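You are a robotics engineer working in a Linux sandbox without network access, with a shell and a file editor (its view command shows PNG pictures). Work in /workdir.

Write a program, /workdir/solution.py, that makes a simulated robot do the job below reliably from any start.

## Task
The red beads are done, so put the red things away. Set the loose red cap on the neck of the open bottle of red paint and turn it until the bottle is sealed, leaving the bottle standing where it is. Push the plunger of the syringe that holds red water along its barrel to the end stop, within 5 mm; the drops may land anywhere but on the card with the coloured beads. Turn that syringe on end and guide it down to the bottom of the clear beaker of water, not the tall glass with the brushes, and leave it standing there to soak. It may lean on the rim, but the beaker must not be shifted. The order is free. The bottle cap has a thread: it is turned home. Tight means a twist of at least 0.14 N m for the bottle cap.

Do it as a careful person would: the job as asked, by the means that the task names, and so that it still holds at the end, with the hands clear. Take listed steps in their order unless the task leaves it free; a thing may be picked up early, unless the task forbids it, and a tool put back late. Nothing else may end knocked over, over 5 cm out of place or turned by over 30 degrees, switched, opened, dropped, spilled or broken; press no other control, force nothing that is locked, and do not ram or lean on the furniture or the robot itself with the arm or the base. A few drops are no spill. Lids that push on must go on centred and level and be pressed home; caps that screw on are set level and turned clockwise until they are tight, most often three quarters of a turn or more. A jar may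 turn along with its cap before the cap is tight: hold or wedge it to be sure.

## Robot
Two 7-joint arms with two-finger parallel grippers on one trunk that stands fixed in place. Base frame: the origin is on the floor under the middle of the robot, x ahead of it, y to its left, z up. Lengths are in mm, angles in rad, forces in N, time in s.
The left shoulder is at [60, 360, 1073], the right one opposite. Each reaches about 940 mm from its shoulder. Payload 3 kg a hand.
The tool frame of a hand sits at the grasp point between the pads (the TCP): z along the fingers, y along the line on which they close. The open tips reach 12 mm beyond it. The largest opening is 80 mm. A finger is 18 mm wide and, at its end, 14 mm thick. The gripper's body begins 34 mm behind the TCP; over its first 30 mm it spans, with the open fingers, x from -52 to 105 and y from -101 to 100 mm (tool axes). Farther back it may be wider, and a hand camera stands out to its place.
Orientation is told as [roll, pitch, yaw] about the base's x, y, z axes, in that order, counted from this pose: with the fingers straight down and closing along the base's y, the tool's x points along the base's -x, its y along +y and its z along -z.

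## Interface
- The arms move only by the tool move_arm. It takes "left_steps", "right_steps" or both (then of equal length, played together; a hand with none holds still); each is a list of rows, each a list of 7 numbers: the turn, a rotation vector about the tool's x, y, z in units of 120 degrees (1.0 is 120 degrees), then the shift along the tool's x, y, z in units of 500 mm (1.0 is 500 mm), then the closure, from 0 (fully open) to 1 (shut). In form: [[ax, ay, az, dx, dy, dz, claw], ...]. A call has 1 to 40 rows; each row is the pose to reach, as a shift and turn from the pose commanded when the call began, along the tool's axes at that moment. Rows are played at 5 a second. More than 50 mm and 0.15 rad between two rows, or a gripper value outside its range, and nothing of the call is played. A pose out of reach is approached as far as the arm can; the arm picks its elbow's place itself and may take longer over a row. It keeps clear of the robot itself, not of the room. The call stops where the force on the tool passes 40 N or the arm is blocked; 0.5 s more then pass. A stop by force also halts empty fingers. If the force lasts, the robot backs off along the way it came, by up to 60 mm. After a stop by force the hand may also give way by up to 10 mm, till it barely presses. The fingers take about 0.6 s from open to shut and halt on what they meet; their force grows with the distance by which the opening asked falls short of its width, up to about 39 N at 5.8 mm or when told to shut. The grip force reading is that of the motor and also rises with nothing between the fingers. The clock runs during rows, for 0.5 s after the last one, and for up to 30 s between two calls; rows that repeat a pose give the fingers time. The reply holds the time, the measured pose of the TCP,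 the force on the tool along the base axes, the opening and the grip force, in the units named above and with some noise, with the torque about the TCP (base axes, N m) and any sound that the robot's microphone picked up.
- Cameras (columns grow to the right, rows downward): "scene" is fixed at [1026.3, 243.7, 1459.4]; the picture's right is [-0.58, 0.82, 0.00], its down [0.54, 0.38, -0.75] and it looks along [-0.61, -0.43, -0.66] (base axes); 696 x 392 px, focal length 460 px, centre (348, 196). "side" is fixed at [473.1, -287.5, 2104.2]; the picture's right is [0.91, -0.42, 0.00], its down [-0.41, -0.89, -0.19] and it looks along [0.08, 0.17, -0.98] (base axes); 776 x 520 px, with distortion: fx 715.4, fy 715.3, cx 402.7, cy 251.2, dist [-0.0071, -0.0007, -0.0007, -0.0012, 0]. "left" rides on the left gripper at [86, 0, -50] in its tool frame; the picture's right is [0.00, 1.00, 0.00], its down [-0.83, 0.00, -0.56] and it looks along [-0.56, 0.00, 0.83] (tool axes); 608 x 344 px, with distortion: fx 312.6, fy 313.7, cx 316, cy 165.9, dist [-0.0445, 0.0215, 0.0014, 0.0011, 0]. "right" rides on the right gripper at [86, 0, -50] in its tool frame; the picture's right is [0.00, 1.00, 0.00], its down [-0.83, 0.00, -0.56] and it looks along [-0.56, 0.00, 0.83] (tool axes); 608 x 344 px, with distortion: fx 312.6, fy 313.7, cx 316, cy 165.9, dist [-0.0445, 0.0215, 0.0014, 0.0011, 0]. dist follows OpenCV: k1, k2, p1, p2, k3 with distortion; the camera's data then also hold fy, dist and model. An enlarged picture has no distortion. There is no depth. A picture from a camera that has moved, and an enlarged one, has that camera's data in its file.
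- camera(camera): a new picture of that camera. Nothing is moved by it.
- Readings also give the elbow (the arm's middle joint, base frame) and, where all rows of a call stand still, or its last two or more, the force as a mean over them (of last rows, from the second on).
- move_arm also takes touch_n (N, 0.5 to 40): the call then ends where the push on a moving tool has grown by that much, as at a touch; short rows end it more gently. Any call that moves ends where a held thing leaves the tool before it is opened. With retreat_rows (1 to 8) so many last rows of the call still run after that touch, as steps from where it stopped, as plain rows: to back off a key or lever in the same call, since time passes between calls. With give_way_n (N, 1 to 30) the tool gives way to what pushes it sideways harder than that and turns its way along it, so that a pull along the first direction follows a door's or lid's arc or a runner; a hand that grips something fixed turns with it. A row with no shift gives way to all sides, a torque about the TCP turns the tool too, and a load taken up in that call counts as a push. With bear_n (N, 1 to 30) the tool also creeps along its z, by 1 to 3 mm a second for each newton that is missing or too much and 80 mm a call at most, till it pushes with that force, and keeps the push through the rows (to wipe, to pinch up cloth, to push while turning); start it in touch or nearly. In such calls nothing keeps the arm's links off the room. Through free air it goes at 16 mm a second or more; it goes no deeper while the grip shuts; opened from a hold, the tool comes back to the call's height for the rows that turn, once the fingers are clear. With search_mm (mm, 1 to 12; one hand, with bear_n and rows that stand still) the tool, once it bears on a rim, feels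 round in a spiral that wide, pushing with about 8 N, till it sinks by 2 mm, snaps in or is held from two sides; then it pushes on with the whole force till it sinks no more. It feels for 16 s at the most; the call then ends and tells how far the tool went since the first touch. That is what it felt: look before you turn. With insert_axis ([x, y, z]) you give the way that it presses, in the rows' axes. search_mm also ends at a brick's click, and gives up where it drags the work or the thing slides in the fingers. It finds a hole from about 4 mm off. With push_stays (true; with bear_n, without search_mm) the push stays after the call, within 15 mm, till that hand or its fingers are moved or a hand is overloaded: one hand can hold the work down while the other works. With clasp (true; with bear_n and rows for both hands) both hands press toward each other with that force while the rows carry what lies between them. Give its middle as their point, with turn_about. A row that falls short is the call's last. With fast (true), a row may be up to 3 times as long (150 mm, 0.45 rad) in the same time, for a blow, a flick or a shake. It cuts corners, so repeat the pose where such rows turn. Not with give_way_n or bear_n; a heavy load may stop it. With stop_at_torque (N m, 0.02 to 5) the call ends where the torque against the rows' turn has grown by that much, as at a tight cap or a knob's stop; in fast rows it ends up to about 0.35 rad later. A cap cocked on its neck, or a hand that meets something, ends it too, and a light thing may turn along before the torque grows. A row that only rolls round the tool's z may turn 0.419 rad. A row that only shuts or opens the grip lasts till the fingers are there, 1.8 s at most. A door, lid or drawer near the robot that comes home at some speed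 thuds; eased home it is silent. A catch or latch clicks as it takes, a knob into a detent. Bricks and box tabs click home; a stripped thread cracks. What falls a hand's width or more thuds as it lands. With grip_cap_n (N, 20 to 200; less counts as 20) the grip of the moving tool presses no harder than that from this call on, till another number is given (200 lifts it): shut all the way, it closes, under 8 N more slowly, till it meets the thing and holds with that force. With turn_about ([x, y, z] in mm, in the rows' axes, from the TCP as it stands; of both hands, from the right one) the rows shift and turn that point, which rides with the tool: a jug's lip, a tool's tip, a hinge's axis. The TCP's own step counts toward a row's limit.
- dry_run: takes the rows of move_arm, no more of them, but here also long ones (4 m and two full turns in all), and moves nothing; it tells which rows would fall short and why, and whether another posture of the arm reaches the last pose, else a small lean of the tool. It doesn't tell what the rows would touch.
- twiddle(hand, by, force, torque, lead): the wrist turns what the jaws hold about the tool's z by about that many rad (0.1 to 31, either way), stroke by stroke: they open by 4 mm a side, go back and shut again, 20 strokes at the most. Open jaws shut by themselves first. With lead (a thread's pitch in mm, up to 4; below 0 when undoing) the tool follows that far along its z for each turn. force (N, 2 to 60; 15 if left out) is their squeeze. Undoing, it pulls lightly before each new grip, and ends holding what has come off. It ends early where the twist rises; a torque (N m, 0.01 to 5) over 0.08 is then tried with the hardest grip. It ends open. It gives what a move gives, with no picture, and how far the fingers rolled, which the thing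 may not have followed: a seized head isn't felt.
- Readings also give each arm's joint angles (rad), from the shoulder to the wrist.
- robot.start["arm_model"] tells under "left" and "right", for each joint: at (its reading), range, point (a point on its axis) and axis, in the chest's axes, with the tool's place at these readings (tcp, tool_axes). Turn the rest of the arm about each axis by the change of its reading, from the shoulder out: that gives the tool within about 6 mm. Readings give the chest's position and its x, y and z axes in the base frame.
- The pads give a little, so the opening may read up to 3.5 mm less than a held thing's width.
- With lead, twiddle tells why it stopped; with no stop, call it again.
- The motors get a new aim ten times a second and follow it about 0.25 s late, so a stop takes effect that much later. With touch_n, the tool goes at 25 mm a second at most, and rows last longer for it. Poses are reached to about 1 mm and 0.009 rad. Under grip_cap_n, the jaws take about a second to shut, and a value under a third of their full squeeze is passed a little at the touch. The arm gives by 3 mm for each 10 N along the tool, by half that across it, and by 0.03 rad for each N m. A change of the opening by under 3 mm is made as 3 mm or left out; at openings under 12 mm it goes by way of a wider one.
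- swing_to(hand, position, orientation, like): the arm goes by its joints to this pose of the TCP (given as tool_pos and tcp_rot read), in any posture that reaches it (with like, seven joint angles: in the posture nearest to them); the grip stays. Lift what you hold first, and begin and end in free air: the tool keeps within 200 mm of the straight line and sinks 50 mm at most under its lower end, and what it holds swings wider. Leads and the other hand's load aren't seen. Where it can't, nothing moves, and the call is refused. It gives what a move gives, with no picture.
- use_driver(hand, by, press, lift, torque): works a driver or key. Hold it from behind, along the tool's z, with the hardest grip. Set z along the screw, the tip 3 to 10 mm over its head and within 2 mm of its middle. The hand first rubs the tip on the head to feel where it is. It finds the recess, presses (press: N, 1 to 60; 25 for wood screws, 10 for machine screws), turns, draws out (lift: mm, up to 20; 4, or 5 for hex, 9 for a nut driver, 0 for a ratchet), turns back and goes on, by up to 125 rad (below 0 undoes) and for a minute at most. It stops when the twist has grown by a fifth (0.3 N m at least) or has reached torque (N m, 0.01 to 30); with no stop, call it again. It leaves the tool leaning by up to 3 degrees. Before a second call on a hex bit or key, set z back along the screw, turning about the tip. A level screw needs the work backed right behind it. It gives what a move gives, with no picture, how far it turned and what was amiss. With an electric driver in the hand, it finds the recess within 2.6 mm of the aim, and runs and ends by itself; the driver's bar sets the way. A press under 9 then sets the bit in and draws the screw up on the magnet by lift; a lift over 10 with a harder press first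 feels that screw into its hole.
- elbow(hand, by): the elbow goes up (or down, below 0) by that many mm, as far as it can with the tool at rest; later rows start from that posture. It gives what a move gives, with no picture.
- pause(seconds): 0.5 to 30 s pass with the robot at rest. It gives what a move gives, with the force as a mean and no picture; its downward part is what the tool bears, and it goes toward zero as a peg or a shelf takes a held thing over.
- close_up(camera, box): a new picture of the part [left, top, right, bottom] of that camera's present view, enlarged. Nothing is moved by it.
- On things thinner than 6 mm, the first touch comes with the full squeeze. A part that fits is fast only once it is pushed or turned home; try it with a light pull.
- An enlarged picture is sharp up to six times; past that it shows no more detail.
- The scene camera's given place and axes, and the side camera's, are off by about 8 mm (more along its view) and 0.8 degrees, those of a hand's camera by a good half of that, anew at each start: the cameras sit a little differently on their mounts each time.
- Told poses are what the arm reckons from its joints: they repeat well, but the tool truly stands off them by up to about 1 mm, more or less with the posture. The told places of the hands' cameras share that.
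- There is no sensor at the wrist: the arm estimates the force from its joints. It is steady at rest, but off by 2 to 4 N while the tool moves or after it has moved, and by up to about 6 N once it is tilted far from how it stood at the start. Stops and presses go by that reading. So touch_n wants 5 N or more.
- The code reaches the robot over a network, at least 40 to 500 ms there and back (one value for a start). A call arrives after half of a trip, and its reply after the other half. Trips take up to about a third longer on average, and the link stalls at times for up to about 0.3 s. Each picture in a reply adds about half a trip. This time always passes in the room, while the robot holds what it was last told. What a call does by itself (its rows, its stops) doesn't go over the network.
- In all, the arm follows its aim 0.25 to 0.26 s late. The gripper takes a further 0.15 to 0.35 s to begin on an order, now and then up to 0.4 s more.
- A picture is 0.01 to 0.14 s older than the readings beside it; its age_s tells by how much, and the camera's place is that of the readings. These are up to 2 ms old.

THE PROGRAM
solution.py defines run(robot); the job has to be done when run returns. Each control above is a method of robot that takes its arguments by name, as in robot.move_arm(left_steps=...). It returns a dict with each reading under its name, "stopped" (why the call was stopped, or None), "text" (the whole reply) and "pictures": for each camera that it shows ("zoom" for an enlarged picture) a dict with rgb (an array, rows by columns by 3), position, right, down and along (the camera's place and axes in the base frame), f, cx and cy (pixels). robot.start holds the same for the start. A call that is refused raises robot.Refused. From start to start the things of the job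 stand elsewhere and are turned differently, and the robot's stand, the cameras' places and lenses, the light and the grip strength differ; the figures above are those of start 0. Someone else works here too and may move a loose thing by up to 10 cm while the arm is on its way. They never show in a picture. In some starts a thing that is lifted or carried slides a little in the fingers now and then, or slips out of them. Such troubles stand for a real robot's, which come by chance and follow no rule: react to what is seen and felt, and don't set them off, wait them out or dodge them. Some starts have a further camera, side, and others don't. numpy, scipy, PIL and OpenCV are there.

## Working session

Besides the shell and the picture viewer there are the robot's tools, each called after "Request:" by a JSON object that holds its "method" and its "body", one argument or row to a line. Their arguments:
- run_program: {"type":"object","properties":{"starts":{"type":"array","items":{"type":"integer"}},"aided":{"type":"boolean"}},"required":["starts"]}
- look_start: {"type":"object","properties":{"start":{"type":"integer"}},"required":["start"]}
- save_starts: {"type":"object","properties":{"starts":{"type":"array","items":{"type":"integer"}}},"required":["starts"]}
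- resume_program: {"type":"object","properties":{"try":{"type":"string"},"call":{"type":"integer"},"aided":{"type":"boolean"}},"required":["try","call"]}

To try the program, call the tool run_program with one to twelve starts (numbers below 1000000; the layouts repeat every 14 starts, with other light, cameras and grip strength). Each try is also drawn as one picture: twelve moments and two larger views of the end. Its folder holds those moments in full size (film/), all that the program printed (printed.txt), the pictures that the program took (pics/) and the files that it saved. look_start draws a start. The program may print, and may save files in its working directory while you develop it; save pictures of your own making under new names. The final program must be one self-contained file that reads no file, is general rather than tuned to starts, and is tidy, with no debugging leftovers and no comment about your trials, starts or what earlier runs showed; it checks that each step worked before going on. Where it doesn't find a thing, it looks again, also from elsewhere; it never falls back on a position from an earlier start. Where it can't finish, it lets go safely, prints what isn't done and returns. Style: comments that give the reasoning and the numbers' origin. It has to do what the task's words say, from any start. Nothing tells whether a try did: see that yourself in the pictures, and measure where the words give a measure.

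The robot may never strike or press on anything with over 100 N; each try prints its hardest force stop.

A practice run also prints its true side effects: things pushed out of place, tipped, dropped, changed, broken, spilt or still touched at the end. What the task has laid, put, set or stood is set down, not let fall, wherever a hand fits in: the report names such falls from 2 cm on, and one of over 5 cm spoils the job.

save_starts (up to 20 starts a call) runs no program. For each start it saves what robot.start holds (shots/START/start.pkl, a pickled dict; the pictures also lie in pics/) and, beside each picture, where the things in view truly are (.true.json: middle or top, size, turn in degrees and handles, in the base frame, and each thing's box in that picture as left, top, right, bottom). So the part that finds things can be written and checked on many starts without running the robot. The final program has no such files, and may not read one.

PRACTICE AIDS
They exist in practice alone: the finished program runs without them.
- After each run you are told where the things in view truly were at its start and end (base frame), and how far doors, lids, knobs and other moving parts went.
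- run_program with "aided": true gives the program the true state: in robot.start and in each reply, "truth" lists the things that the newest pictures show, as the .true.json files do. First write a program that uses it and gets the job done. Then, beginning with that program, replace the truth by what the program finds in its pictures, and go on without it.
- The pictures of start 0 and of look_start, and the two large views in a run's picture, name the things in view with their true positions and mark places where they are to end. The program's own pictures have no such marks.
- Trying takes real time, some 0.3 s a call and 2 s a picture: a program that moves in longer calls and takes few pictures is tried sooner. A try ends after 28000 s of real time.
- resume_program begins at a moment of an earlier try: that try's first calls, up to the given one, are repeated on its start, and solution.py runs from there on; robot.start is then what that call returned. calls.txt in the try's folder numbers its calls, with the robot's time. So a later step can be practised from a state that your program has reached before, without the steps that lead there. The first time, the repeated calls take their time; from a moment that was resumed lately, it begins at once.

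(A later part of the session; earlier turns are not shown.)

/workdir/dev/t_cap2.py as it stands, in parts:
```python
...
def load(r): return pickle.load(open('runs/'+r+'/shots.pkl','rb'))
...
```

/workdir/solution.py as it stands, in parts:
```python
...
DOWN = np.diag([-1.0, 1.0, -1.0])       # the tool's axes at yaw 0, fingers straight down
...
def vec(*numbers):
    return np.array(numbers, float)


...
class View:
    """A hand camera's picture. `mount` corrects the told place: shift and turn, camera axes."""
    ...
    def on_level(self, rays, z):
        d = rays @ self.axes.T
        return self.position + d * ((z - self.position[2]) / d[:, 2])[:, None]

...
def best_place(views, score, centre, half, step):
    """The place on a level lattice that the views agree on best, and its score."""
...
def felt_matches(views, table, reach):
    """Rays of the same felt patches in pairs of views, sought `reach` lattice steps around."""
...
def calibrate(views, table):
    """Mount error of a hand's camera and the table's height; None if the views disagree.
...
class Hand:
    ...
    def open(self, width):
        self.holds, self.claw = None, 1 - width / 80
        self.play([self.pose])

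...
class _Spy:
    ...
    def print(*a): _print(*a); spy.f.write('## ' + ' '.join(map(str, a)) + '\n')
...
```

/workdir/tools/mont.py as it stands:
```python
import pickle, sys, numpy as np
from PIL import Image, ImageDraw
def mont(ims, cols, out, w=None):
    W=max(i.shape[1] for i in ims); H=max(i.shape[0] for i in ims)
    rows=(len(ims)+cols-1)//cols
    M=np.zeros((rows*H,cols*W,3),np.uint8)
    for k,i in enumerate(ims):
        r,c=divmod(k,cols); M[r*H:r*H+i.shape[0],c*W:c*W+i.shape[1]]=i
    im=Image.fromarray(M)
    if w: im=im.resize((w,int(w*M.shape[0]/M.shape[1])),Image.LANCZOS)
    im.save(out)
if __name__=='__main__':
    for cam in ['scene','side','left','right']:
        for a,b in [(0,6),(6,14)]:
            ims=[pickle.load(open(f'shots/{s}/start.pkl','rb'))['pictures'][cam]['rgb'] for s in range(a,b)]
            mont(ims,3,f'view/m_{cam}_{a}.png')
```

```bash
cd /workdir; python3 tools/ev.py runs/021* | cut -c1-200; tools/lg runs/021_start36 | sed -n 28,56p | sed -E 's/Tz[-0-9.]+ //; s/\{.*\}//' | cut -c1-160; tools/lg runs/021_start36 | grep -E "empty_syringe>touch" | sed -E 's/Tz[-0-9.]+ //' | cut -c1-170
```

```text
021_start31 rel 261.0 hooks 1 damp 0 bot d 2 turn -3.0 tilt 0.0 plu [0.2] syr z 818.0 bea d 0 | cap 265 plu +0.3
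021_start32 rel 262.0 hooks 0 damp 0 bot d 1 turn -3.0 tilt 0.0 plu [0.1] syr z 812.0 bea d 0 | cap 266 plu +1.4
021_start33 rel 258.0 hooks 0 damp 0 bot d 1 turn 0.0 tilt 0.0 plu [0.1] syr z 818.0 bea d 0 | cap 262 plu +0.2
021_start34 rel 258.0 hooks 0 damp 0 bot d 4 turn -3.0 tilt 0.0 plu [-0.0] syr z 817.0 bea d 1 | cap 263 plu -0.3
021_start35 rel 259.0 hooks 1 damp 0 bot d 2 turn -3.0 tilt 0.0 plu [0.6] syr z 817.0 bea d 0 | cap 264 plu +0.9
021_start36 rel 0 hooks 0 damp 0 bot d 0 turn 0.0 tilt 0.0 plu [-0.0] syr z 765.0 bea d 0 | Trouble: the cap did not go over the neck. Trouble: the cap did not go over the neck. Trouble: the cap did n
021_start37 rel 261.0 hooks 1 damp 2 bot d 1 turn 2.0 tilt 0.0 plu [0.3] syr z 817.0 bea d 0 | cap 262 plu +1.2
021_start38 rel 261.0 hooks 1 damp 0 bot d 2 turn -13.0 tilt 0.0 plu [0.3] syr z 818.0 bea d 0 | cap 274 plu +0.3
021_start39 rel 259.0 hooks 1 damp 0 bot d 0 turn -3.0 tilt 0.0 plu [0.1] syr z 818.0 bea d 0 | cap 264 plu -0.5
021_start40 rel 262.0 hooks 0 damp 0 bot d 1 turn -3.0 tilt 0.0 plu [0.0] syr z 818.0 bea d 0 | cap 265 plu -0.4
021_start41 rel 260.0 hooks 1 damp 0 bot d 4 turn 1.0 tilt 0.0 plu [0.1] syr z 818.0 bea d 0 | cap 259 plu -0.2
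021_start42 rel 260.0 hooks 0 damp 0 bot d 2 turn -5.0 tilt 0.0 plu [0.1] syr z 818.0 bea d 0 | cap 265 plu +1.5
28 take>pick>travel r [596.1,-239.9,920.8] [0.0,0.0,-0.483] F[1.1,-0.3,0.0] w46.0 
29 take>pick>look cam right
30 take>pick>descend r [619.7,-249.6,922.4] [0.002,0.002,-0.478] F[1.0,-1.2,1.3] w46.0 
31 take>pick>descend r [619.3,-250.0,820.7] [-0.005,-0.004,-0.489] F[0.7,-0.2,2.0] w46.0 
32 take>pick>look cam right
33 take>pick>settle r [619.5,-248.8,787.9] [-0.002,-0.005,-0.478] F[-0.2,-0.3,1.7] w46.0 
34 take>pick>settle r [619.3,-249.2,788.7] [0.005,0.003,-0.478] F[0.1,-0.1,1.4] w46.0 
35 take>pick>settle r [618.8,-248.2,788.9] [0.002,-0.003,-0.487] F[-0.5,-0.1,1.7] w46.0 
36 take>pick>settle r [618.8,-248.7,787.3] [-0.004,0.005,-0.482] F[-0.3,0.0,1.2] w46.0 
37 take>pick>settle r [619.6,-249.4,788.4] [-0.002,0.004,-0.482] F[0.0,-0.5,1.0] w46.0 
38 take>pick>touch r [619.6,-248.5,772.1] [-0.002,0.004,-0.482] F[-0.1,-0.7,1.0] w46.0  TOUCH11 
39 take>pick>settle r [619.0,-249.4,775.3] [0.002,-0.005,-0.482] F[0.9,-1.9,0.5] w46.0 
40 take>pick>settle r [618.8,-249.1,775.2] [0.002,-0.003,-0.482] F[0.7,-1.8,0.5] w46.0 
41 take>pick>grasp>shut r [618.8,-249.2,775.2] [0.002,-0.003,-0.482] F[0.7,-1.7,0.5] w26.8 cap(621,-249,768,-90,0)
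42 seat_cap>sight_neck>hover>travel r [619.1,-249.0,918.4] [0.002,-0.003,-0.482] F[1.1,-0.5,-0.7] w26.8 cap(621,-249,911,-90,0)
43 seat_cap>sight_neck>hover>travel r [697.0,-327.2,919.4] [-0.001,0.004,0.401] F[0.0,0.9,1.3] w26.8 cap(699,-326,912,-39,1)
44 seat_cap>sight_neck>hover>travel r [697.2,-328.9,902.7] [0.002,-0.005,0.412] F[0.2,0.2,1.1] w26.8 cap(699,-327,896,-39,0)
45 seat_cap>sight_neck>hover>look cam right cap(699,-327,895,-39,0)
46 seat_cap>sight_neck>hover r [698.8,-327.2,902.7] [0.002,-0.003,3.138] F[0.2,0.7,1.1] w26.8 cap(698,-326,896,117,0)
47 seat_cap>sight_neck>hover r [698.5,-327.2,904.2] [0.0,0.004,-2.732] F[1.4,-0.8,0.8] w26.8 cap(698,-327,897,141,1)
48 seat_cap>sight_neck>hover>look cam right cap(697,-327,897,141,1)
49 seat_cap>sight_neck>hover r [701.8,-330.6,903.1] [-0.004,0.002,0.818] F[0.9,-0.1,0.3] w26.8 cap(703,-328,896,-15,1)
50 seat_cap>sight_neck>hover r [701.6,-329.2,902.6] [0.005,0.0,0.407] F[1.0,0.3,-0.2] w26.8 cap(704,-327,895,-39,0)
51 seat_cap>sight_neck>hover>look cam right
52 seat_cap>sight_neck>hover r [699.7,-328.2,902.9] [0.001,-0.004,3.133] F[1.5,-0.9,-0.1] w26.8 cap(699,-327,896,117,0)
53 seat_cap>sight_neck>hover r [698.7,-327.5,903.4] [-0.001,0.003,-2.728] F[0.6,-0.1,-0.4] w26.8 cap(698,-327,897,141,1)
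54 seat_cap>sight_neck>hover>look cam right
55 seat_cap>sight_neck>hover r [701.2,-329.3,903.2] [-0.002,-0.002,0.824] F[0.4,-0.3,-0.1] w26.5 cap(703,-327,895,-13,1)
56 seat_cap>sight_neck>hover r [702.3,-332.1,903.1] [-0.002,0.004,0.405] F[1.4,-0.7,0.1] w26.5 cap(704,-330,895,-37,0)
346 empty_syringe>touch l [626.8,41.3,977.3] [-0.785,0.0,0.0] F[-0.2,-1.8,0.4] w0.0 {'touch_n': 10} TOUCH34 plu(-0.0,) syr(626,-17,922,-1,136)
348 empty_syringe>touch l [627.3,34.8,972.4] [-0.785,0.0,0.0] F[-0.8,-0.3,0.9] w0.0 {'touch_n': 18} TOUCH10 syr(628,-24,917,-1,135)
350 empty_syringe>touch l [631.1,25.3,963.1] [-0.787,-0.007,0.007] F[-5.9,19.6,20.6] w0.0 {'touch_n': 30} syr(631,-34,909,-2,134)
388 empty_syringe>touch l [626.8,40.4,977.9] [-0.782,0.004,0.002] F[-1.6,-1.5,-0.6] w0.0 {'touch_n': 10} TOUCH34 syr(627,-16,921,0,137)
390 empty_syringe>touch l [627.2,35.5,972.4] [-0.782,-0.002,0.007] F[-0.6,0.0,-0.6] w0.0 {'touch_n': 18} TOUCH11 syr(629,-22,916,-1,136)
392 empty_syringe>touch l [630.4,24.6,963.5] [-0.784,-0.009,0.005] F[-1.5,-0.4,0.3] w0.0 {'touch_n': 30} TOUCH16 syr(632,-33,907,-1,135)
426 empty_syringe>touch l [627.6,38.4,976.6] [-0.787,0.0,0.0] F[-1.6,-1.1,0.6] w0.0 {'touch_n': 10} TOUCH36 syr(626,-18,919,0,136)
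428 empty_syringe>touch l [627.4,31.3,969.6] [-0.789,-0.005,0.005] F[-2.4,-1.4,0.1] w0.0 {'touch_n': 18} TOUCH11 syr(628,-26,913,0,135)
430 empty_syringe>touch l [630.8,20.2,959.3] [-0.785,-0.009,0.002] F[-6.9,17.4,18.6] w0.0 {'touch_n': 30} syr(631,-39,904,-1,134)
465 empty_syringe>touch l [627.4,38.8,977.2] [-0.787,-0.004,0.004] F[-0.9,-2.1,-0.3] w0.0 {'touch_n': 10} TOUCH35 syr(627,-18,920,-4,136)
467 empty_syringe>touch l [626.7,33.2,971.5] [-0.789,-0.007,0.005] F[0.7,-0.6,1.2] w0.0 {'touch_n': 18} TOUCH11 syr(628,-25,915,-5,135)
469 empty_syringe>touch l [630.5,21.4,962.1] [-0.789,-0.004,0.003] F[-5.6,17.4,19.9] w0.0 {'touch_n': 30} syr(631,-37,907,-6,134)
507 empty_syringe>touch l [627.5,38.3,976.5] [-0.782,-0.004,0.004] F[0.5,-0.9,1.3] w0.0 {'touch_n': 10} TOUCH35 syr(626,-18,919,0,136)
509 empty_syringe>touch l [627.0,32.1,970.0] [-0.784,-0.006,0.005] F[-0.9,-1.4,-0.7] w0.0 {'touch_n': 18} TOUCH11 syr(628,-26,914,0,135)
511 empty_syringe>touch l [630.8,21.1,959.9] [-0.785,-0.005,0.005] F[-5.8,17.3,20.0] w0.0 {'touch_n': 30} syr(630,-37,905,-1,134)
547 empty_syringe>touch l [627.0,38.7,976.1] [-0.787,-0.002,0.0] F[-0.4,-0.5,0.0] w0.0 {'touch_n': 10} TOUCH35 syr(627,-19,920,-7,137)
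549 empty_syringe>touch l [628.1,31.9,970.8] [-0.787,-0.002,0.0] F[-2.0,-0.6,-0.3] w0.0 {'touch_n': 18} TOUCH11 syr(629,-27,915,-7,136)
551 empty_syringe>touch l [632.1,20.3,961.0] [-0.791,-0.005,0.0] F[-5.8,18.1,19.2] w0.0 {'touch_n': 30} syr(631,-39,907,-8,135)
```

```bash
cd /workdir && cat > dev/t_cal2.py <<'E'
import pickle, sys, glob, numpy as np
sys.path.insert(0,'/workdir')
from solution import *
import solution
for r in sys.argv[1:]:
    S=pickle.load(open(r+'/shots.pkl','rb'))
    o=[]
    for h in ('left','right'):
        sv=[s for s in S if 'survey' in s['where'] and s['h']==h][:5]
        views=[View(s['pic'],np.zeros(6)) for s in sv]
        m,l=calibrate(views,760.)
        M=felt_matches(views,l,4)
        g=np.concatenate([(a.on_level(ra,l)-b.on_level(rb,l))[:,:2] for a,ra,b,rb in M])
        o.append(f"{h[0]} {m[:3].round(1)} {(m[3:]*1e3).round(0)} z{l:.1f} n{len(g)} sp{np.median(abs(g)):.2f}")
    sn=[s for s in S if 'sight_neck' in s['where'] and s['where'].endswith('hover>look')][:2]
    e=[]
    for s in sn:
        v=View(s['pic'],s['mount']); b=vec(*s['T']['bot'][:2],s['table'])
        e.append(best_place([v],collar_edge,b,6,0.1)[0])
    d=(e[0]-e[1])/2; ax=Rotation.from_euler('xyz',sn[0]['rot']).as_matrix()@DOWN
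    print(r[9:],' '.join(o),'tab',round(sn[0]['table'],1),'neck err tool',(d@ax)[:2].round(1))
E
python3 dev/t_cal2.py runs/021*; python3 - <<'E'
import pickle, sys, numpy as np
sys.path.insert(0,'tools')
from mont import mont
S=pickle.load(open('runs/021_start36/shots.pkl','rb'))
ims=[np.asarray(s['pic']['rgb']) for s in S if s['h']=='right'][:11]
mont([ims[k] for k in (0,2,4,7,8,9)],3,'view/s36.png',1500)
E
```

```text
start31 l [-2.7 -1.4 10.1] [ 2. -4.  6.] z760.8 n503 sp0.20 r [-5.9  3.1 -2.5] [11.  3. -2.] z760.5 n660 sp0.11 tab 759.8 neck err tool [-0.4  0.4]
start32 l [-0.9  1.1 -8.5] [-12.  -6.  -2.] z761.6 n570 sp0.13 r [-2.8  3.  -4.3] [-6.  4. -0.] z759.2 n545 sp0.17 tab 759.3 neck err tool [-0.3  0.4]
start33 l [-2.2 -2.3  4.8] [3. 6. 1.] z760.3 n630 sp0.10 r [ 2.8 -0.1 -2.2] [ 0. -2.  6.] z760.9 n634 sp0.17 tab 759.3 neck err tool [ 0.7 -0.2]
start34 l [1.7 3.5 2.7] [-5.  1.  6.] z760.8 n527 sp0.14 r [ 0.9 -0.9  9.6] [2. 7. 8.] z759.4 n533 sp0.19 tab 759.4 neck err tool [-0.6  0.1]
start35 l [0.2 3.3 1.6] [ 2.  7. -9.] z761.0 n525 sp0.12 r [ 4.2  0.2 -7. ] [1. 3. 2.] z760.2 n649 sp0.09 tab 759.2 neck err tool [ 0.3 -0.2]
start36 l [ 0.4  0.7 -2.1] [-6.  2.  1.] z759.8 n500 sp0.21 r [ 1.9 -2.5  8.3] [ -2. -14.   2.] z760.3 n557 sp0.43 tab 759.1 neck err tool [1.8 1.7]
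start37 l [ 1.  -0.4  2.7] [5. 1. 4.] z760.8 n586 sp0.16 r [-2.4 -5.9 -1.6] [-4.  1.  7.] z760.1 n588 sp0.26 tab 759.9 neck err tool [0.9 0. ]
start38 l [ 0.7 -2.5  2.8] [ 3.  2. -5.] z760.4 n595 sp0.15 r [ 2.3  1.8 -3.4] [-1.  8. -8.] z760.1 n697 sp0.16 tab 759.5 neck err tool [0.4 0.2]
start39 l [ 4.4  5.2 -5.1] [-3.  5.  2.] z760.5 n593 sp0.10 r [0.5 0.5 2.2] [ 8.  1. -4.] z758.8 n593 sp0.20 tab 759.5 neck err tool [-0.5  0.1]
start40 l [-0.7  0.2  2.9] [-2. -1. -3.] z760.9 n653 sp0.09 r [ 0.   5.7 -9.5] [ 1.  6. -5.] z760.9 n667 sp0.12 tab 759.8 neck err tool [0.  0.3]
start41 l [-1.3  3.1 -4.7] [-0.  6. -0.] z761.1 n628 sp0.16 r [ 1.7  8.9 -5.1] [1. 6. 3.] z760.3 n719 sp0.19 tab 759.3 neck err tool [0.2 0.6]
start42 l [-1.3  0.8 -1.6] [ 0. 15.  1.] z760.1 n537 sp0.20 r [-3.3  0.2  5.9] [-2. -1.  0.] z759.6 n487 sp0.15 tab 759.2 neck err tool [0.8 0.5]
```

View /workdir/view/s36.png

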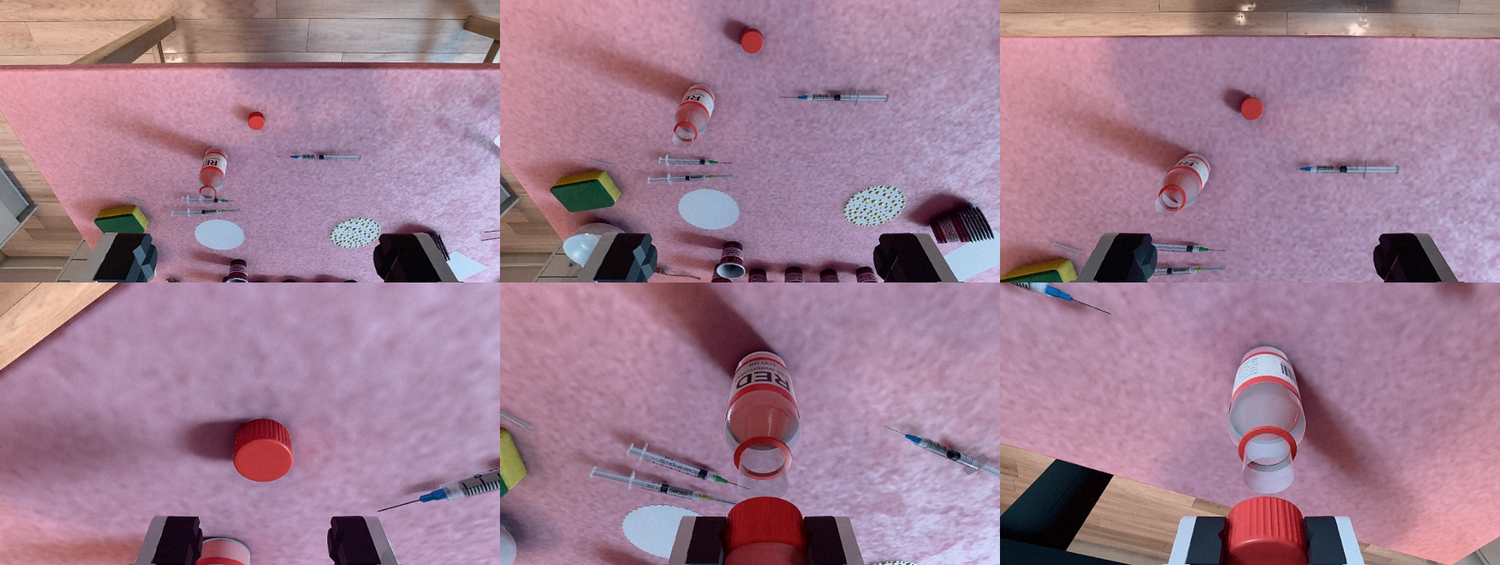

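```bash
cd /workdir && wc -l src/* && cat src/a_view.py src/c_calib.py src/d_hand.py
```

```text
  178 src/a_view.py
  168 src/b_find.py
   93 src/c_calib.py
  184 src/d_hand.py
  650 src/e_job.py
 1273 total
"""Put the red things away: cap the paint bottle, empty the syringe, stand it in the beaker.

Everything is found with the two hand cameras, which first calibrate themselves on the
texture of the table's felt. Each thing is looked at again just before it is touched,
and each step is checked by a picture, the grip width or the force before the next one.
Lengths are in mm, angles in rad, forces in N; places are in the robot's base frame.
"""
import math
from functools import cached_property, partial
from itertools import combinations, cycle, product
from typing import NamedTuple

import cv2
import numpy as np
from scipy.optimize import least_squares
from scipy.spatial.transform import Rotation

UP = np.array([0.0, 0.0, 1.0])
DOWN = np.diag([-1.0, 1.0, -1.0])       # the tool's axes at yaw 0, fingers straight down

# The hand as boxes in tool axes: body, the box on its back, camera, wrist.
HAND_BOXES = [[[-33, -102, -130], [33, 102, -34]], [[-53, -20, -130], [0, 20, -34]],
              [[0, -26, -110], [106, 26, -46]], [[-60, -60, -300], [60, 60, -100]]]
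TIP = 12.0                              # the fingertips beyond the TCP

# Sizes of the things, measured in calibrated pictures.
CAP_RADIUS, CAP_BORE, CAP_HEIGHT = 14.0, 12.0, 16.0
CAP_SINK, THREAD_PITCH = 9.5, 3.0       # how far the cap goes over the neck before it threads
BOTTLE_RADIUS, BOTTLE_HEIGHT = 21.0, 110.0
BEAKER_RADIUS, BEAKER_HEIGHT, BEAKER_FLOOR = 35.0, 95.0, 4.0
# Stations along the syringe, counted from the needle's tip, and its axis' height as it lies.
HUB, BARREL_FRONT, FLANGE, THUMB_REST = 32.5, 45.5, 111.0, 123.5
PLUNGER_TRAVEL = 53.0
AXIS_HEIGHT = 5.5

# The push with which the cap is turned. The felt holds the bottle with 6.3 mN m a newton,
# so it only begins to turn along at 0.2 N m, well above the 0.14 that count as tight;
# and the push stays under the robot's 40 N stop.
PRESS = 33


# ------------------------------------------------------------------ geometry and pictures

def vec(*numbers):
    return np.array(numbers, float)


def heading(angle):
    return vec(math.cos(angle), math.sin(angle), 0)


def compass(direction):
    return math.atan2(direction[1], direction[0])


def turn(rotation_vector):
    return Rotation.from_rotvec(rotation_vector).as_matrix()


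def apart(a, b):
    """Distance of two places as seen from above."""
    return math.hypot(a[0] - b[0], a[1] - b[1])


def arc(radius, z, half_angle, count, middle=0.0):
    a = middle + np.linspace(-half_angle, half_angle, count)
    return np.stack([radius * np.cos(a), radius * np.sin(a), np.full(count, z)], 1)


def level_grid(centre, half, step):
    """Level lattice of places round a centre; `half` is one half-width or (x, y)."""
    half_x, half_y = np.broadcast_to(half, 2)
    x, y = np.meshgrid(np.arange(-half_x, half_x + step / 2, step),
                       np.arange(-half_y, half_y + step / 2, step), indexing="ij")
    return centre + np.stack([x, y, np.zeros_like(x)], -1)


def sample(image, pixels):
    """Values of a float image at sub-pixel places (..., 2); NaN outside it."""
    flat = np.nan_to_num(pixels.reshape(-1, 2), nan=-9.0).astype(np.float32)
    rows = len(flat) // 1024 + 1            # cv2.remap takes no side over 32767
    values = cv2.remap(image, np.resize(flat, (rows, 1024, 2)), None, cv2.INTER_LINEAR,
                       borderValue=(np.nan,) * 4)
    return values.reshape(rows * 1024, -1)[:len(flat)].reshape(pixels.shape[:-1] + image.shape[2:])


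def mean_seen(values, share=0.7):
    """Mean over the last axis; NaN where less than that share of it was in the picture."""
    seen = np.isfinite(values)
    mean = np.where(seen, values, 0).sum(-1) / np.maximum(seen.sum(-1), 1)
    return np.where(seen.mean(-1) >= share, mean, np.nan)


def ramp(values, low, high):
    return np.clip((values - low) / (high - low), 0, 1)


class View:
    """A hand camera's picture. `mount` corrects the told place: shift and turn, camera axes."""

    FINGER_LINE = 0.26      # the fingertips begin this far (tangent) below the optical axis

    def __init__(self, picture, mount, in_hand=False):
        self.rgb = np.asarray(picture["rgb"], np.float32)
        self.lowest = math.inf if in_hand else self.FINGER_LINE
        self.focal = vec(picture["f"], picture.get("fy", picture["f"]))
        self.centre = vec(picture["cx"], picture["cy"])
        self.dist = np.asarray(picture.get("dist", np.zeros(5)), float)
        told = np.column_stack([picture["right"], picture["down"], picture["along"]])
        self.told = np.asarray(picture["position"], float), Rotation.from_matrix(told).as_matrix()
        self.remount(mount)

    def remount(self, mount):
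        self.position = self.told[0] + self.told[1] @ mount[:3]
        self.axes = self.told[1] @ turn(mount[3:])

    def project(self, points):
        """Pixels of points; NaN where the fingers may hide them, unless the view is `in_hand`."""
        p = (points - self.position) @ self.axes
        depth = np.where(p[..., 2] > 1, p[..., 2], np.nan)
        x, y = p[..., 0] / depth, p[..., 1] / depth
        r2 = x * x + y * y
        # Far outside the picture the lens polynomial would fold back into it.
        r2 = np.where((r2 < 3) & (y < self.lowest), r2, np.nan)
        k1, k2, p1, p2, k3 = self.dist
        gain = 1 + r2 * (k1 + r2 * (k2 + r2 * k3))
        bent = np.stack([x * gain + 2 * p1 * x * y + p2 * (r2 + 2 * x * x),
                         y * gain + p1 * (r2 + 2 * y * y) + 2 * p2 * x * y], -1)
        return bent * self.focal + self.centre

    def at(self, image, points):
        return sample(image, self.project(points))

    def rays(self, pixels):
        """Directions of pixels in the camera's own axes."""
        bent = ((np.asarray(pixels, float) - self.centre) / self.focal).reshape(-1, 1, 2)
        flat = cv2.undistortPoints(bent, np.eye(3), self.dist).reshape(-1, 2)
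        return np.column_stack([flat, np.ones(len(flat))])

    def on_level(self, rays, z):
        d = rays @ self.axes.T
        return self.position + d * ((z - self.position[2]) / d[:, 2])[:, None]

    def around(self, places, pattern, axis=UP):
        """A round thing's pattern (towards the camera, sideways, along its axis) at each place."""
        side = np.cross(axis, self.position - places)
        side /= np.linalg.norm(side, axis=-1, keepdims=True) + 1e-9
        frame = np.stack([np.cross(side, axis), side, np.broadcast_to(axis, side.shape)], -2)
        return places[..., None, :] + pattern @ frame

    # Colours are taken as ratios, so that they hardly change with the light.
    @cached_property
    def red(self):
        """Red plastic 0.5 to 0.7; the felt under 0.3, its shadows up to 0.45."""
        return (self.rgb[..., 0] - self.rgb[..., 1:].max(-1)) / (self.rgb[..., 0] + 20)

    @cached_property
    def pink(self):
        """The felt about 0.13 in warm and in cold light; white things and the floor near 0."""
        return self.rgb @ np.float32([1, -2, 1]) / (self.rgb @ np.float32([1, 2, 1]) + 40)

    @cached_property
    def blue(self):
        """The blue hub about 0.5; white in bluish light up to 0.3; the other hubs 0."""
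        red, green, blue = np.moveaxis(self.rgb, -1, 0)
        return np.where(blue > green, blue - red, 0) / (blue + red + 70)

    @cached_property
    def light(self):
        return np.log(self.rgb.mean(-1) + 8)

    @cached_property
    def dark_line(self):
        """How much darker than both sides a thin line is, a pixel wider than the line."""
        depth = cv2.morphologyEx(self.light, cv2.MORPH_BLACKHAT, np.ones((9, 9), np.uint8))
        return cv2.GaussianBlur(cv2.dilate(depth, np.ones((2, 2), np.uint8)), (0, 0), 0.7)


def label_strip(view, foot):
    """The print on the bottle's label, unrolled by degrees of the base frame's compass."""
    angles = np.radians(np.arange(360))
    ring = BOTTLE_RADIUS * np.stack([np.cos(angles), np.sin(angles), 0 * angles], 1)
    strip = view.at(view.light, foot + ring + np.arange(24, 53.0)[:, None, None] * UP)
    towards = (view.position - foot) * vec(1, 1, 0)
    facing = ring @ towards > BOTTLE_RADIUS * np.linalg.norm(towards) * math.cos(1.0)
    # Differences along the label keep the print and drop the shading.
    return np.where(facing, np.roll(strip, 2, 1) - np.roll(strip, -2, 1), np.nan)


def label_turn(before, after):
    """Clockwise turn of the bottle between two strips; None if they do not match."""
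    degrees = np.arange(-4, 17)
    likeness = []
    for shift in degrees:
        moved = np.roll(before, -shift, 1)
        both = np.isfinite(moved + after)
        likeness.append(np.corrcoef(moved[both], after[both])[0, 1] if both.sum() > 300 else 0)
    return math.radians(degrees[np.argmax(likeness)]) if max(likeness) > 0.4 else None


def bare_felt(views, grid):
    """Which places of a lattice on the table most views show as bare felt."""
    votes = []
    for view in views:
        pink, red = view.at(view.pink, grid), view.at(view.red, grid)
        felt = (pink > 0.55 * np.nanpercentile(pink, 60)) & (red < 0.45)
        votes.append(np.where(np.isfinite(pink), felt, np.nan))
    return mean_seen(np.stack(votes, -1), 0.01) > 0.6


# ------------------------------------------------------------------ calibration

def felt_matches(views, table, reach):
    """Rays of the same felt patches in pairs of views, sought `reach` lattice steps around."""
    half, step = 18, 1.5        # patches of 55 mm at about the pictures' own resolution
    middle = np.mean([view.position for view in views], 0)
    grid = level_grid(vec(middle[0] + 170, middle[1], table), (250, 300), step)
    maps = []
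    for view in views:
        light = view.at(view.light, grid)
        shown = np.isfinite(light)
        light = np.where(shown, light, np.nanmean(light))
        grain = cv2.GaussianBlur(light, (0, 0), 0.8) - cv2.GaussianBlur(light, (0, 0), 4)
        # Clipped, so that the edges of things above the felt do not outweigh its grain.
        maps.append((np.clip(grain, -0.05, 0.05), shown))
    matches, wide = [], half + reach
    for (a, (grain_a, shown_a)), (b, (grain_b, shown_b)) in combinations(zip(views, maps), 2):
        pairs = []
        for i, j in product(*(range(wide, size - wide, 24) for size in grid.shape[:2])):
            patch = np.s_[i - half:i + half + 1, j - half:j + half + 1]
            if not (shown_a[patch].all() and shown_b[patch].all()):
                continue
            fit = cv2.matchTemplate(grain_b[i - wide:i + wide + 1, j - wide:j + wide + 1],
                                    grain_a[patch], cv2.TM_CCOEFF_NORMED)
            u, v = np.unravel_index(fit.argmax(), fit.shape)
            if fit[u, v] > 0.55 and 0 < min(u, v) and max(u, v) < 2 * reach:
                low, high = fit[[u - 1, u], [v, v - 1]], fit[[u + 1, u], [v, v + 1]]
                shift = vec(u, v) - reach + (low - high) / (2 * (low + high - 2 * fit[u, v]))
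                pairs.append((grid[i, j], grid[i, j] + step * vec(*shift, 0)))
        if pairs:
            in_a, in_b = np.swapaxes(pairs, 0, 1)
            matches.append((a, a.rays(a.project(in_a)), b, b.rays(b.project(in_b))))
    return matches


def calibrate(views, table):
    """Mount error of a hand's camera and the table's height; None if the views disagree.

    The told mount is off by up to a centimetre. With the right one, the felt looks the
    same from all poses of the hand, to about 0.2 mm.
    """
    def gaps(unknown):
        for view in views:
            view.remount(unknown[:6])
        level = unknown[6]
        on_felt = [(a.on_level(rays_a, level) - b.on_level(rays_b, level))[:, :2].ravel()
                   for a, rays_a, b, rays_b in matches]
        return np.concatenate(on_felt + [unknown[:3] / 5, unknown[3:6] / 0.01])    # stated errors

    unknown = vec(0, 0, 0, 0, 0, 0, table)
    for reach in (26, 4):
        matches = felt_matches(views, unknown[6], reach)
        if sum(len(match[1]) for match in matches) < 60:
            return None
        for scatter in (3, 0.4):
            unknown = least_squares(gaps, unknown, loss="cauchy", f_scale=scatter,
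                                    x_scale=[1, 1, 1, 0.003, 0.003, 0.003, 1]).x
        spread = np.median(np.abs(gaps(unknown)))
    return (unknown[:6], unknown[6]) if spread < 0.8 else None


# ------------------------------------------------------------------ the hands

class Trouble(Exception):
    """A step did not work; the text tells what was seen or felt."""


class Lost(Trouble):
    """A thing is nowhere to be seen."""


class Blocked(Trouble):
    """The robot stopped a move by itself."""


class Pose(NamedTuple):
    """The TCP's place; the hand points down, turned by `yaw`, then tipped by `tilt`."""
    place: np.ndarray
    yaw: float
    tilt: np.ndarray = np.zeros(3)

    @property
    def axes(self):
        return turn(self.tilt) @ turn(self.yaw * UP) @ DOWN

    def shifted(self, by):
        return self._replace(place=self.place + by)

    def towards(self, goal, share):
        return Pose(*(a + (b - a) * share for a, b in zip(self, goal)))

    def at_height(self, z):
        return self._replace(place=vec(*self.place[:2], z))


class Hand:
    """One arm with its gripper and camera."""

    def __init__(self, robot, side):
        self.robot, self.side = robot, side
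        self.sign = 1 if side == "left" else -1
        self.shoulder = vec(60, 360 * self.sign, 1073)
        # How far the hand can yaw from the arm's bearing: the last joint's range, less 0.15.
        self.swings = sorted((-3.5 * self.sign, 1.93 * self.sign))
        self.mount = np.zeros(6)
        self.claw = 0.0
        self.holds = None       # "cap", "syringe" or, of the syringe, "flange"
        self.dropped = None
        self.partner = self
        self.read(robot.start, 0.0)

    def read(self, reply, near_yaw):
        """Take over a reply's readings. The yaw is counted on through whole turns."""
        axes = Rotation.from_euler("xyz", reply[self.side + "_tcp_rot"]).as_matrix() @ DOWN
        tilt = Rotation.align_vectors([axes[:, 2]], [-UP])[0].as_rotvec()
        level = turn(-tilt) @ axes @ DOWN
        yaw = near_yaw + math.remainder(math.atan2(level[1, 0], level[0, 0]) - near_yaw, math.tau)
        self.pose = Pose(vec(*reply[self.side + "_tool_pos"]), yaw, tilt)
        self.force = vec(*reply[self.side + "_force"])
        self.width = reply[self.side + "_grip_width"]

    def bearing(self, place):
        return math.atan2(place[1] - self.shoulder[1], place[0] - self.shoulder[0])

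    def yaws(self, place):
        return [self.bearing(place) + swing for swing in self.swings]

    def wrist_yaw(self, place, direction):
        """The yaw within the wrist's range which faces a direction; None if there is none."""
        low, high = self.yaws(place)
        yaw = low + (direction - low) % math.tau
        return yaw if yaw <= high else None

    def spare_reach(self, pose):
        """The wrist's centre is 207 behind and 88 beside the TCP and reaches 719."""
        along = pose.axes[:, 2]
        out = pose.place - 207 * along - self.shoulder
        aside = out - (out @ along) * along
        return 719 - np.linalg.norm(out - 88 * aside / np.linalg.norm(aside))

    def within_reach(self, pose):
        """A waypoint, drawn in towards the shoulder if the arm would be at full stretch."""
        while self.spare_reach(pose) < 4:
            pose = pose.shifted(-2 * heading(self.bearing(pose.place)))
        return pose

    def play(self, poses, **options):
        """Play poses as rows; True if a touch that was asked for ended them.

        The rows count from the measured pose, so that any load on the tool is kept.
        """
        start, rows = self.pose, []
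        for pose in poses:
            swing = Rotation.from_matrix(start.axes.T @ pose.axes).as_rotvec()
            shift = start.axes.T @ (pose.place - start.place)
            rows.append([*map(float, swing / (math.tau / 3)), *map(float, shift / 500), self.claw])
        try:
            reply = self.robot.move_arm(**{self.side + "_steps": rows}, **options)
        except self.robot.Refused as refusal:
            raise Trouble(f"a move of the {self.side} hand was refused ({refusal})") from None
        self.partner.read(reply, self.partner.pose.yaw)
        self.read(reply, (start.yaw + poses[-1].yaw) / 2)
        for hand in (self, self.partner):
            if hand.holds and hand.width < 4:
                hand.dropped, hand.holds = hand.holds, None
                raise Trouble(f"the {hand.dropped} slipped out of the {hand.side} hand")
        asked = "touch_n" in options and "as was asked" in reply["text"]
        if reply["stopped"] and not asked:
            raise Blocked(reply["stopped"])
        return bool(reply["stopped"])

    def go(self, goal, step=45, **options):
        """Move in a straight line, in rows of `step` mm and 0.14 rad at the most."""
        start = self.pose
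        swing = abs(goal.yaw - start.yaw) + np.linalg.norm(goal.tilt - start.tilt)
        count = math.ceil(max(np.linalg.norm(goal.place - start.place) / step, swing / 0.14, 1))
        poses = [start.towards(goal, k / count) for k in range(1, count + 1)]
        # A row's turn counts from the call's start and has to stay under half a turn.
        leg = 20 if swing > 2.8 else 40
        return any(self.play(poses[k:k + leg], **options) for k in range(0, count, leg))

    def descend(self, goal):
        """Across first, then straight down."""
        self.go(goal.at_height(self.pose.place[2]))
        self.go(goal, step=30)

    def settle(self, goal, within=0.6):
        """Go to a pose and take out the millimetre by which a longer move misses it."""
        self.go(goal, step=25)
        for _ in range(4):
            if np.linalg.norm(self.pose.place - goal.place) < within:
                break
            # Only half the way: the joints' play makes a whole correction overshoot.
            self.go(self.pose.towards(goal, 0.5))
        if np.linalg.norm(self.pose.place - goal.place) > 2.5 or abs(self.pose.yaw - goal.yaw) > 0.1:
            raise Trouble(f"the {self.side} arm does not reach {goal.place.round()}")

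    def touch(self, way, newtons=5):
        """Move slowly along `way`; True if the tool met something."""
        return self.go(self.pose.shifted(way), step=2, touch_n=newtons)

    def open(self, width):
        self.holds, self.claw = None, 1 - width / 80
        self.play([self.pose])

    def shut(self):
        self.claw = 1.0
        self.play([self.pose])

    def grasp(self, name, width):
        self.shut()
        if abs(self.width - width) > 2.2:
            found = self.width
            self.open(min(found + 15, 80))
            raise Trouble(f"the {self.side} hand closed to {found:.1f} mm, not on the {name}")
        self.holds = name

    def look(self, in_hand=False):
        return View(self.robot.camera(camera=self.side)["pictures"][self.side], self.mount, in_hand)


def leaning(place, yaw, lean):
    """A pose tipped about the closing line; with `lean` above 0 the camera's side goes down."""
    return Pose(place, yaw, -lean * heading(yaw + math.pi / 2))


def tips_below(lean):
    """Height of the TCP over a table that the fingertips, 18 mm wide, just press on."""
    return TIP * math.cos(lean) + 9 * abs(math.sin(lean)) + 1


def hand_clearance(pose, opening, columns):
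    """Least distance of the hand from upright columns (foot, radius, height)."""
    fingers = [[-10, -opening / 2 - 22, -34], [10, opening / 2 + 22, TIP]]
    boxes = np.array(HAND_BOXES + [fingers], float)
    least = math.inf
    for foot, radius, height in columns:
        shell = np.vstack([arc(radius, z, math.pi, 37) for z in np.linspace(0, height, 12)])
        points = ((foot + shell - pose.place) @ pose.axes)[:, None]
        outside = np.maximum(boxes[:, 0] - points, points - boxes[:, 1])
        distance = np.linalg.norm(outside.clip(0), axis=-1) + outside.max(-1).clip(max=0)
        least = min(least, distance.min())
    return least
```

```bash
cd /workdir && cat src/b_find.py
```

```text
# ------------------------------------------------------------------ finding the things

def cap_middle(axis):
    """Height of the middle of a cap that stands, or lies on its side."""
    return CAP_HEIGHT / 2 if axis[2] else CAP_RADIUS


def cap_outline(view, feet, axis, margin):
    """The redness along a cap's outline, grown by a margin: half of each end, and its sides."""
    radius, half = CAP_RADIUS + margin, CAP_HEIGHT / 2 + margin
    middles = feet + cap_middle(axis) * UP
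    facing = np.where((view.position - middles) @ axis > 0, 1, -1)[..., None] * axis
    pattern = np.vstack([arc(radius, half, 1.3, 7, math.pi), arc(radius, -half, 1.3, 7),
                         arc(radius, 0, math.pi / 2, 2)])
    return view.at(view.red, view.around(middles, pattern, facing))


def cap_score(view, feet, axis):
    """Red within the cap's outline and not beyond it."""
    inside, outside = (mean_seen(ramp(cap_outline(view, feet, axis, margin), 0.38, 0.55))
                       for margin in (-2.2, 3))
    return inside - outside


def cap_edge(view, feet, axis):
    return mean_seen(cap_outline(view, feet, axis, -0.5) - cap_outline(view, feet, axis, 0.5))


def find_cap(views, middle, half, top):
    """Foot and score of the best match to a cap whose top points that way (None: any way)."""
    axes = [top] if top is not None else [UP] + [heading(k * math.pi / 6) for k in range(6)]
    foot, _, axis = max(((*best_place(views, partial(cap_score, axis=axis), middle, half, 2.5), axis)
                         for axis in axes), key=lambda fit: fit[1])
    foot, score = best_place(views, partial(cap_score, axis=axis), foot, 3, 0.5)
    return best_place(views, partial(cap_edge, axis=axis), foot, 3, 0.15)[0], score


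def behind_bottle(view, place, foot):
    sight = np.linspace(view.position, place, 100) - foot
    return ((np.hypot(sight[:, 0], sight[:, 1]) < BOTTLE_RADIUS) & (sight[:, 2] < BOTTLE_HEIGHT)).any()


def cap_lie(views, near):
    """Foot of a fallen cap and the way that its closed top points, from views all round it."""
    axes = [UP] + [heading(angle) for angle in np.arange(0, math.pi, 0.06)]
    foot, _, axis = max(((*best_place(views, partial(cap_edge, axis=axis), near, 9, 0.6), axis)
                         for axis in axes), key=lambda fit: fit[1])
    foot, _ = best_place(views, partial(cap_edge, axis=axis), foot, 1, 0.1)
    middle, votes = foot + cap_middle(axis) * UP, 0.0
    for view in views:
        # The closed top is evenly lit; the open end is a light rim round a darker inside.
        facing = (view.position - middle) @ axis / np.linalg.norm(view.position - middle)
        rim, inside = (view.at(view.light, view.around(middle, arc(radius, CAP_HEIGHT / 2, 3, 24),
                                                       np.sign(facing) * axis)) for radius in (12.7, 10))
        votes += np.nan_to_num(facing ** 3 * (0.25 - mean_seen(rim - inside)))
    return foot, axis * (1 if votes >= 0 else -1)


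def cap_depth(view, pose):
    """How far beyond the TCP the rim of the held cap is; it may have slid in the fingers."""
    depths = np.arange(8, 28, 0.2)
    rims = pose.place + depths[:, None] * pose.axes[:, 2]
    inner, outer = (view.at(view.red, view.around(rims, arc(CAP_RADIUS + margin, -margin, 1, 15)))
                    for margin in (-0.5, 0.5))
    return depths[np.nan_to_num(mean_seen(inner - outer)).argmax()]


def bottle_score(view, feet):
    """The red collar, and the white label (z 21 to 54) between its two red bands."""
    def red(radius, z, half_angle):
        return view.at(view.red, view.around(feet, arc(radius, z, half_angle, 7)))

    collar = red(12.6, 94.5, 1.9)
    collar = collar - (red(8.5, 95.5, 1.9) + red(17, 94, 1.9)) / 2
    label = red(BOTTLE_RADIUS, 38, 0.8)
    cues = (collar, red(BOTTLE_RADIUS, 59, 0.8) - label, red(BOTTLE_RADIUS, 17, 0.8) - label)
    collar, upper, lower = (mean_seen(np.clip(cue / 0.3, -1, 1)) for cue in cues)
    return 0.45 * collar + 0.35 * upper + 0.2 * lower


def collar_edge(view, feet):
    """The near half of the collar's two edges; the far half is behind the neck."""
    def step(radius, z, half_angle):
        inner, outer = (view.at(view.red, view.around(feet, arc(radius + m, z, half_angle, 25)))
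                        for m in (-0.5, 0.5))
        return mean_seen(np.clip(inner - outer, -0.2, 0.2))

    return step(14, 93.7, 1.7) - step(11, 95.7, 1.2)


def beaker_score(view, feet):
    """The beaker's rim, which shows as a thin dark ring; the rest of it is hardly seen."""
    def dark(radius):
        ring = arc(radius, BEAKER_HEIGHT, math.pi * 19 / 20, 20)
        return mean_seen(ramp(view.at(view.dark_line, feet[..., None, :] + ring), 0.1, 0.45))

    return dark(BEAKER_RADIUS) - dark(BEAKER_RADIUS - 7)


def best_place(views, score, centre, half, step):
    """The place on a level lattice that the views agree on best, and its score."""
    grid = level_grid(centre, half, step).reshape(-1, 3)
    total, count = np.zeros(len(grid)), np.zeros(len(grid))
    for view in views:
        shown = np.flatnonzero(np.isfinite(view.at(view.red, grid + 30 * UP))
                               | np.isfinite(view.at(view.red, grid + 90 * UP)) | (step < 1))
        scores = score(view, grid[shown])
        total[shown] += np.nan_to_num(scores)
        count[shown] += np.isfinite(scores)
    # What few of many views show counts for a little less.
    mean = total / np.maximum(count + 1 - count / len(views), 1)
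    return grid[mean.argmax()], mean.max()


def syringe_score(view, hubs, angles):
    """A blue hub with a pale, clear barrel behind it; `angles` point to the needle."""
    ahead = np.stack([np.cos(angles), np.sin(angles), np.zeros_like(angles)], -1)[..., None, :]

    def along(image, stations, aside=0.0):
        points = hubs[..., None, :] + (HUB - stations)[:, None] * ahead
        return view.at(image, points + aside * np.cross(UP, ahead))

    barrel = np.arange(BARREL_FRONT + 2, FLANGE, 4.0)
    felt = np.minimum(along(view.pink, barrel, -7.5), along(view.pink, barrel, 7.5))
    pale = sum(along(view.pink, barrel, aside) for aside in (-2.5, 0, 2.5)) / 3
    hub = sum(along(view.blue, HUB + vec(-4, -2, 0, 2, 4), aside) for aside in (-1, 1)) / 2
    beyond = np.maximum(along(view.blue, HUB + vec(-9, -7, 7, 9)), 0.2)
    return (mean_seen(np.clip((felt - pale) / 0.06, -1, 1)).clip(0)
            * ((mean_seen(hub) - mean_seen(beyond)) / 0.16).clip(0)) ** 0.5


def blue_spots(view, z, least=0.3):
    """Where the rays through the picture's blue spots meet the level `z`."""
    _, _, stats, middles = cv2.connectedComponentsWithStats((view.blue > least).astype(np.uint8))
    spots = middles[1:][stats[1:, cv2.CC_STAT_AREA] >= 3]
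    return view.on_level(view.rays(spots), z) if len(spots) else []


def hub_shift(view, hub, ahead, aside):
    """How far ahead of its due place the held syringe's hub is; None if it is not near."""
    shifts, length = np.arange(-20, 20, 0.25), 15.5
    line = hub + shifts[:, None, None] * ahead + np.arange(-3, 4)[:, None] * aside
    blue = np.nan_to_num(ramp(view.at(view.blue, line), 0.15, 0.35)).max(1) - 0.5
    fit = np.array([blue[np.abs(shifts - shift) < length / 2].sum() for shift in shifts])
    return shifts[fit.argmax()] if fit.max() > length else None


def find_syringe(views, table):
    """Hub, direction of the needle and score of the best match to the lying syringe.

    The red water does not show through the printed barrel. Of the three syringes the one
    that holds it has a blue hub, so every blue spot is tried as that hub.
    """
    best = (None, None, 0.0)
    for view in views:
        for hub in blue_spots(view, table + AXIS_HEIGHT):
            angle = 0.0
            for half, step, swing, count in ((0, 1, math.pi, 121), (3, 1, 0.06, 7), (1, 0.25, 0.03, 9)):
                hubs = level_grid(hub, half, step).reshape(-1, 1, 3)
                angles = angle + np.linspace(-swing, swing, count)[None]
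                scores = np.nan_to_num(syringe_score(view, hubs, angles))
                i, j = np.unravel_index(scores.argmax(), scores.shape)
                hub, angle = hubs[i, 0], angles[0, j]
            if scores.max() > best[2]:
                best = (hub, heading(angle), scores.max())
    return best
```

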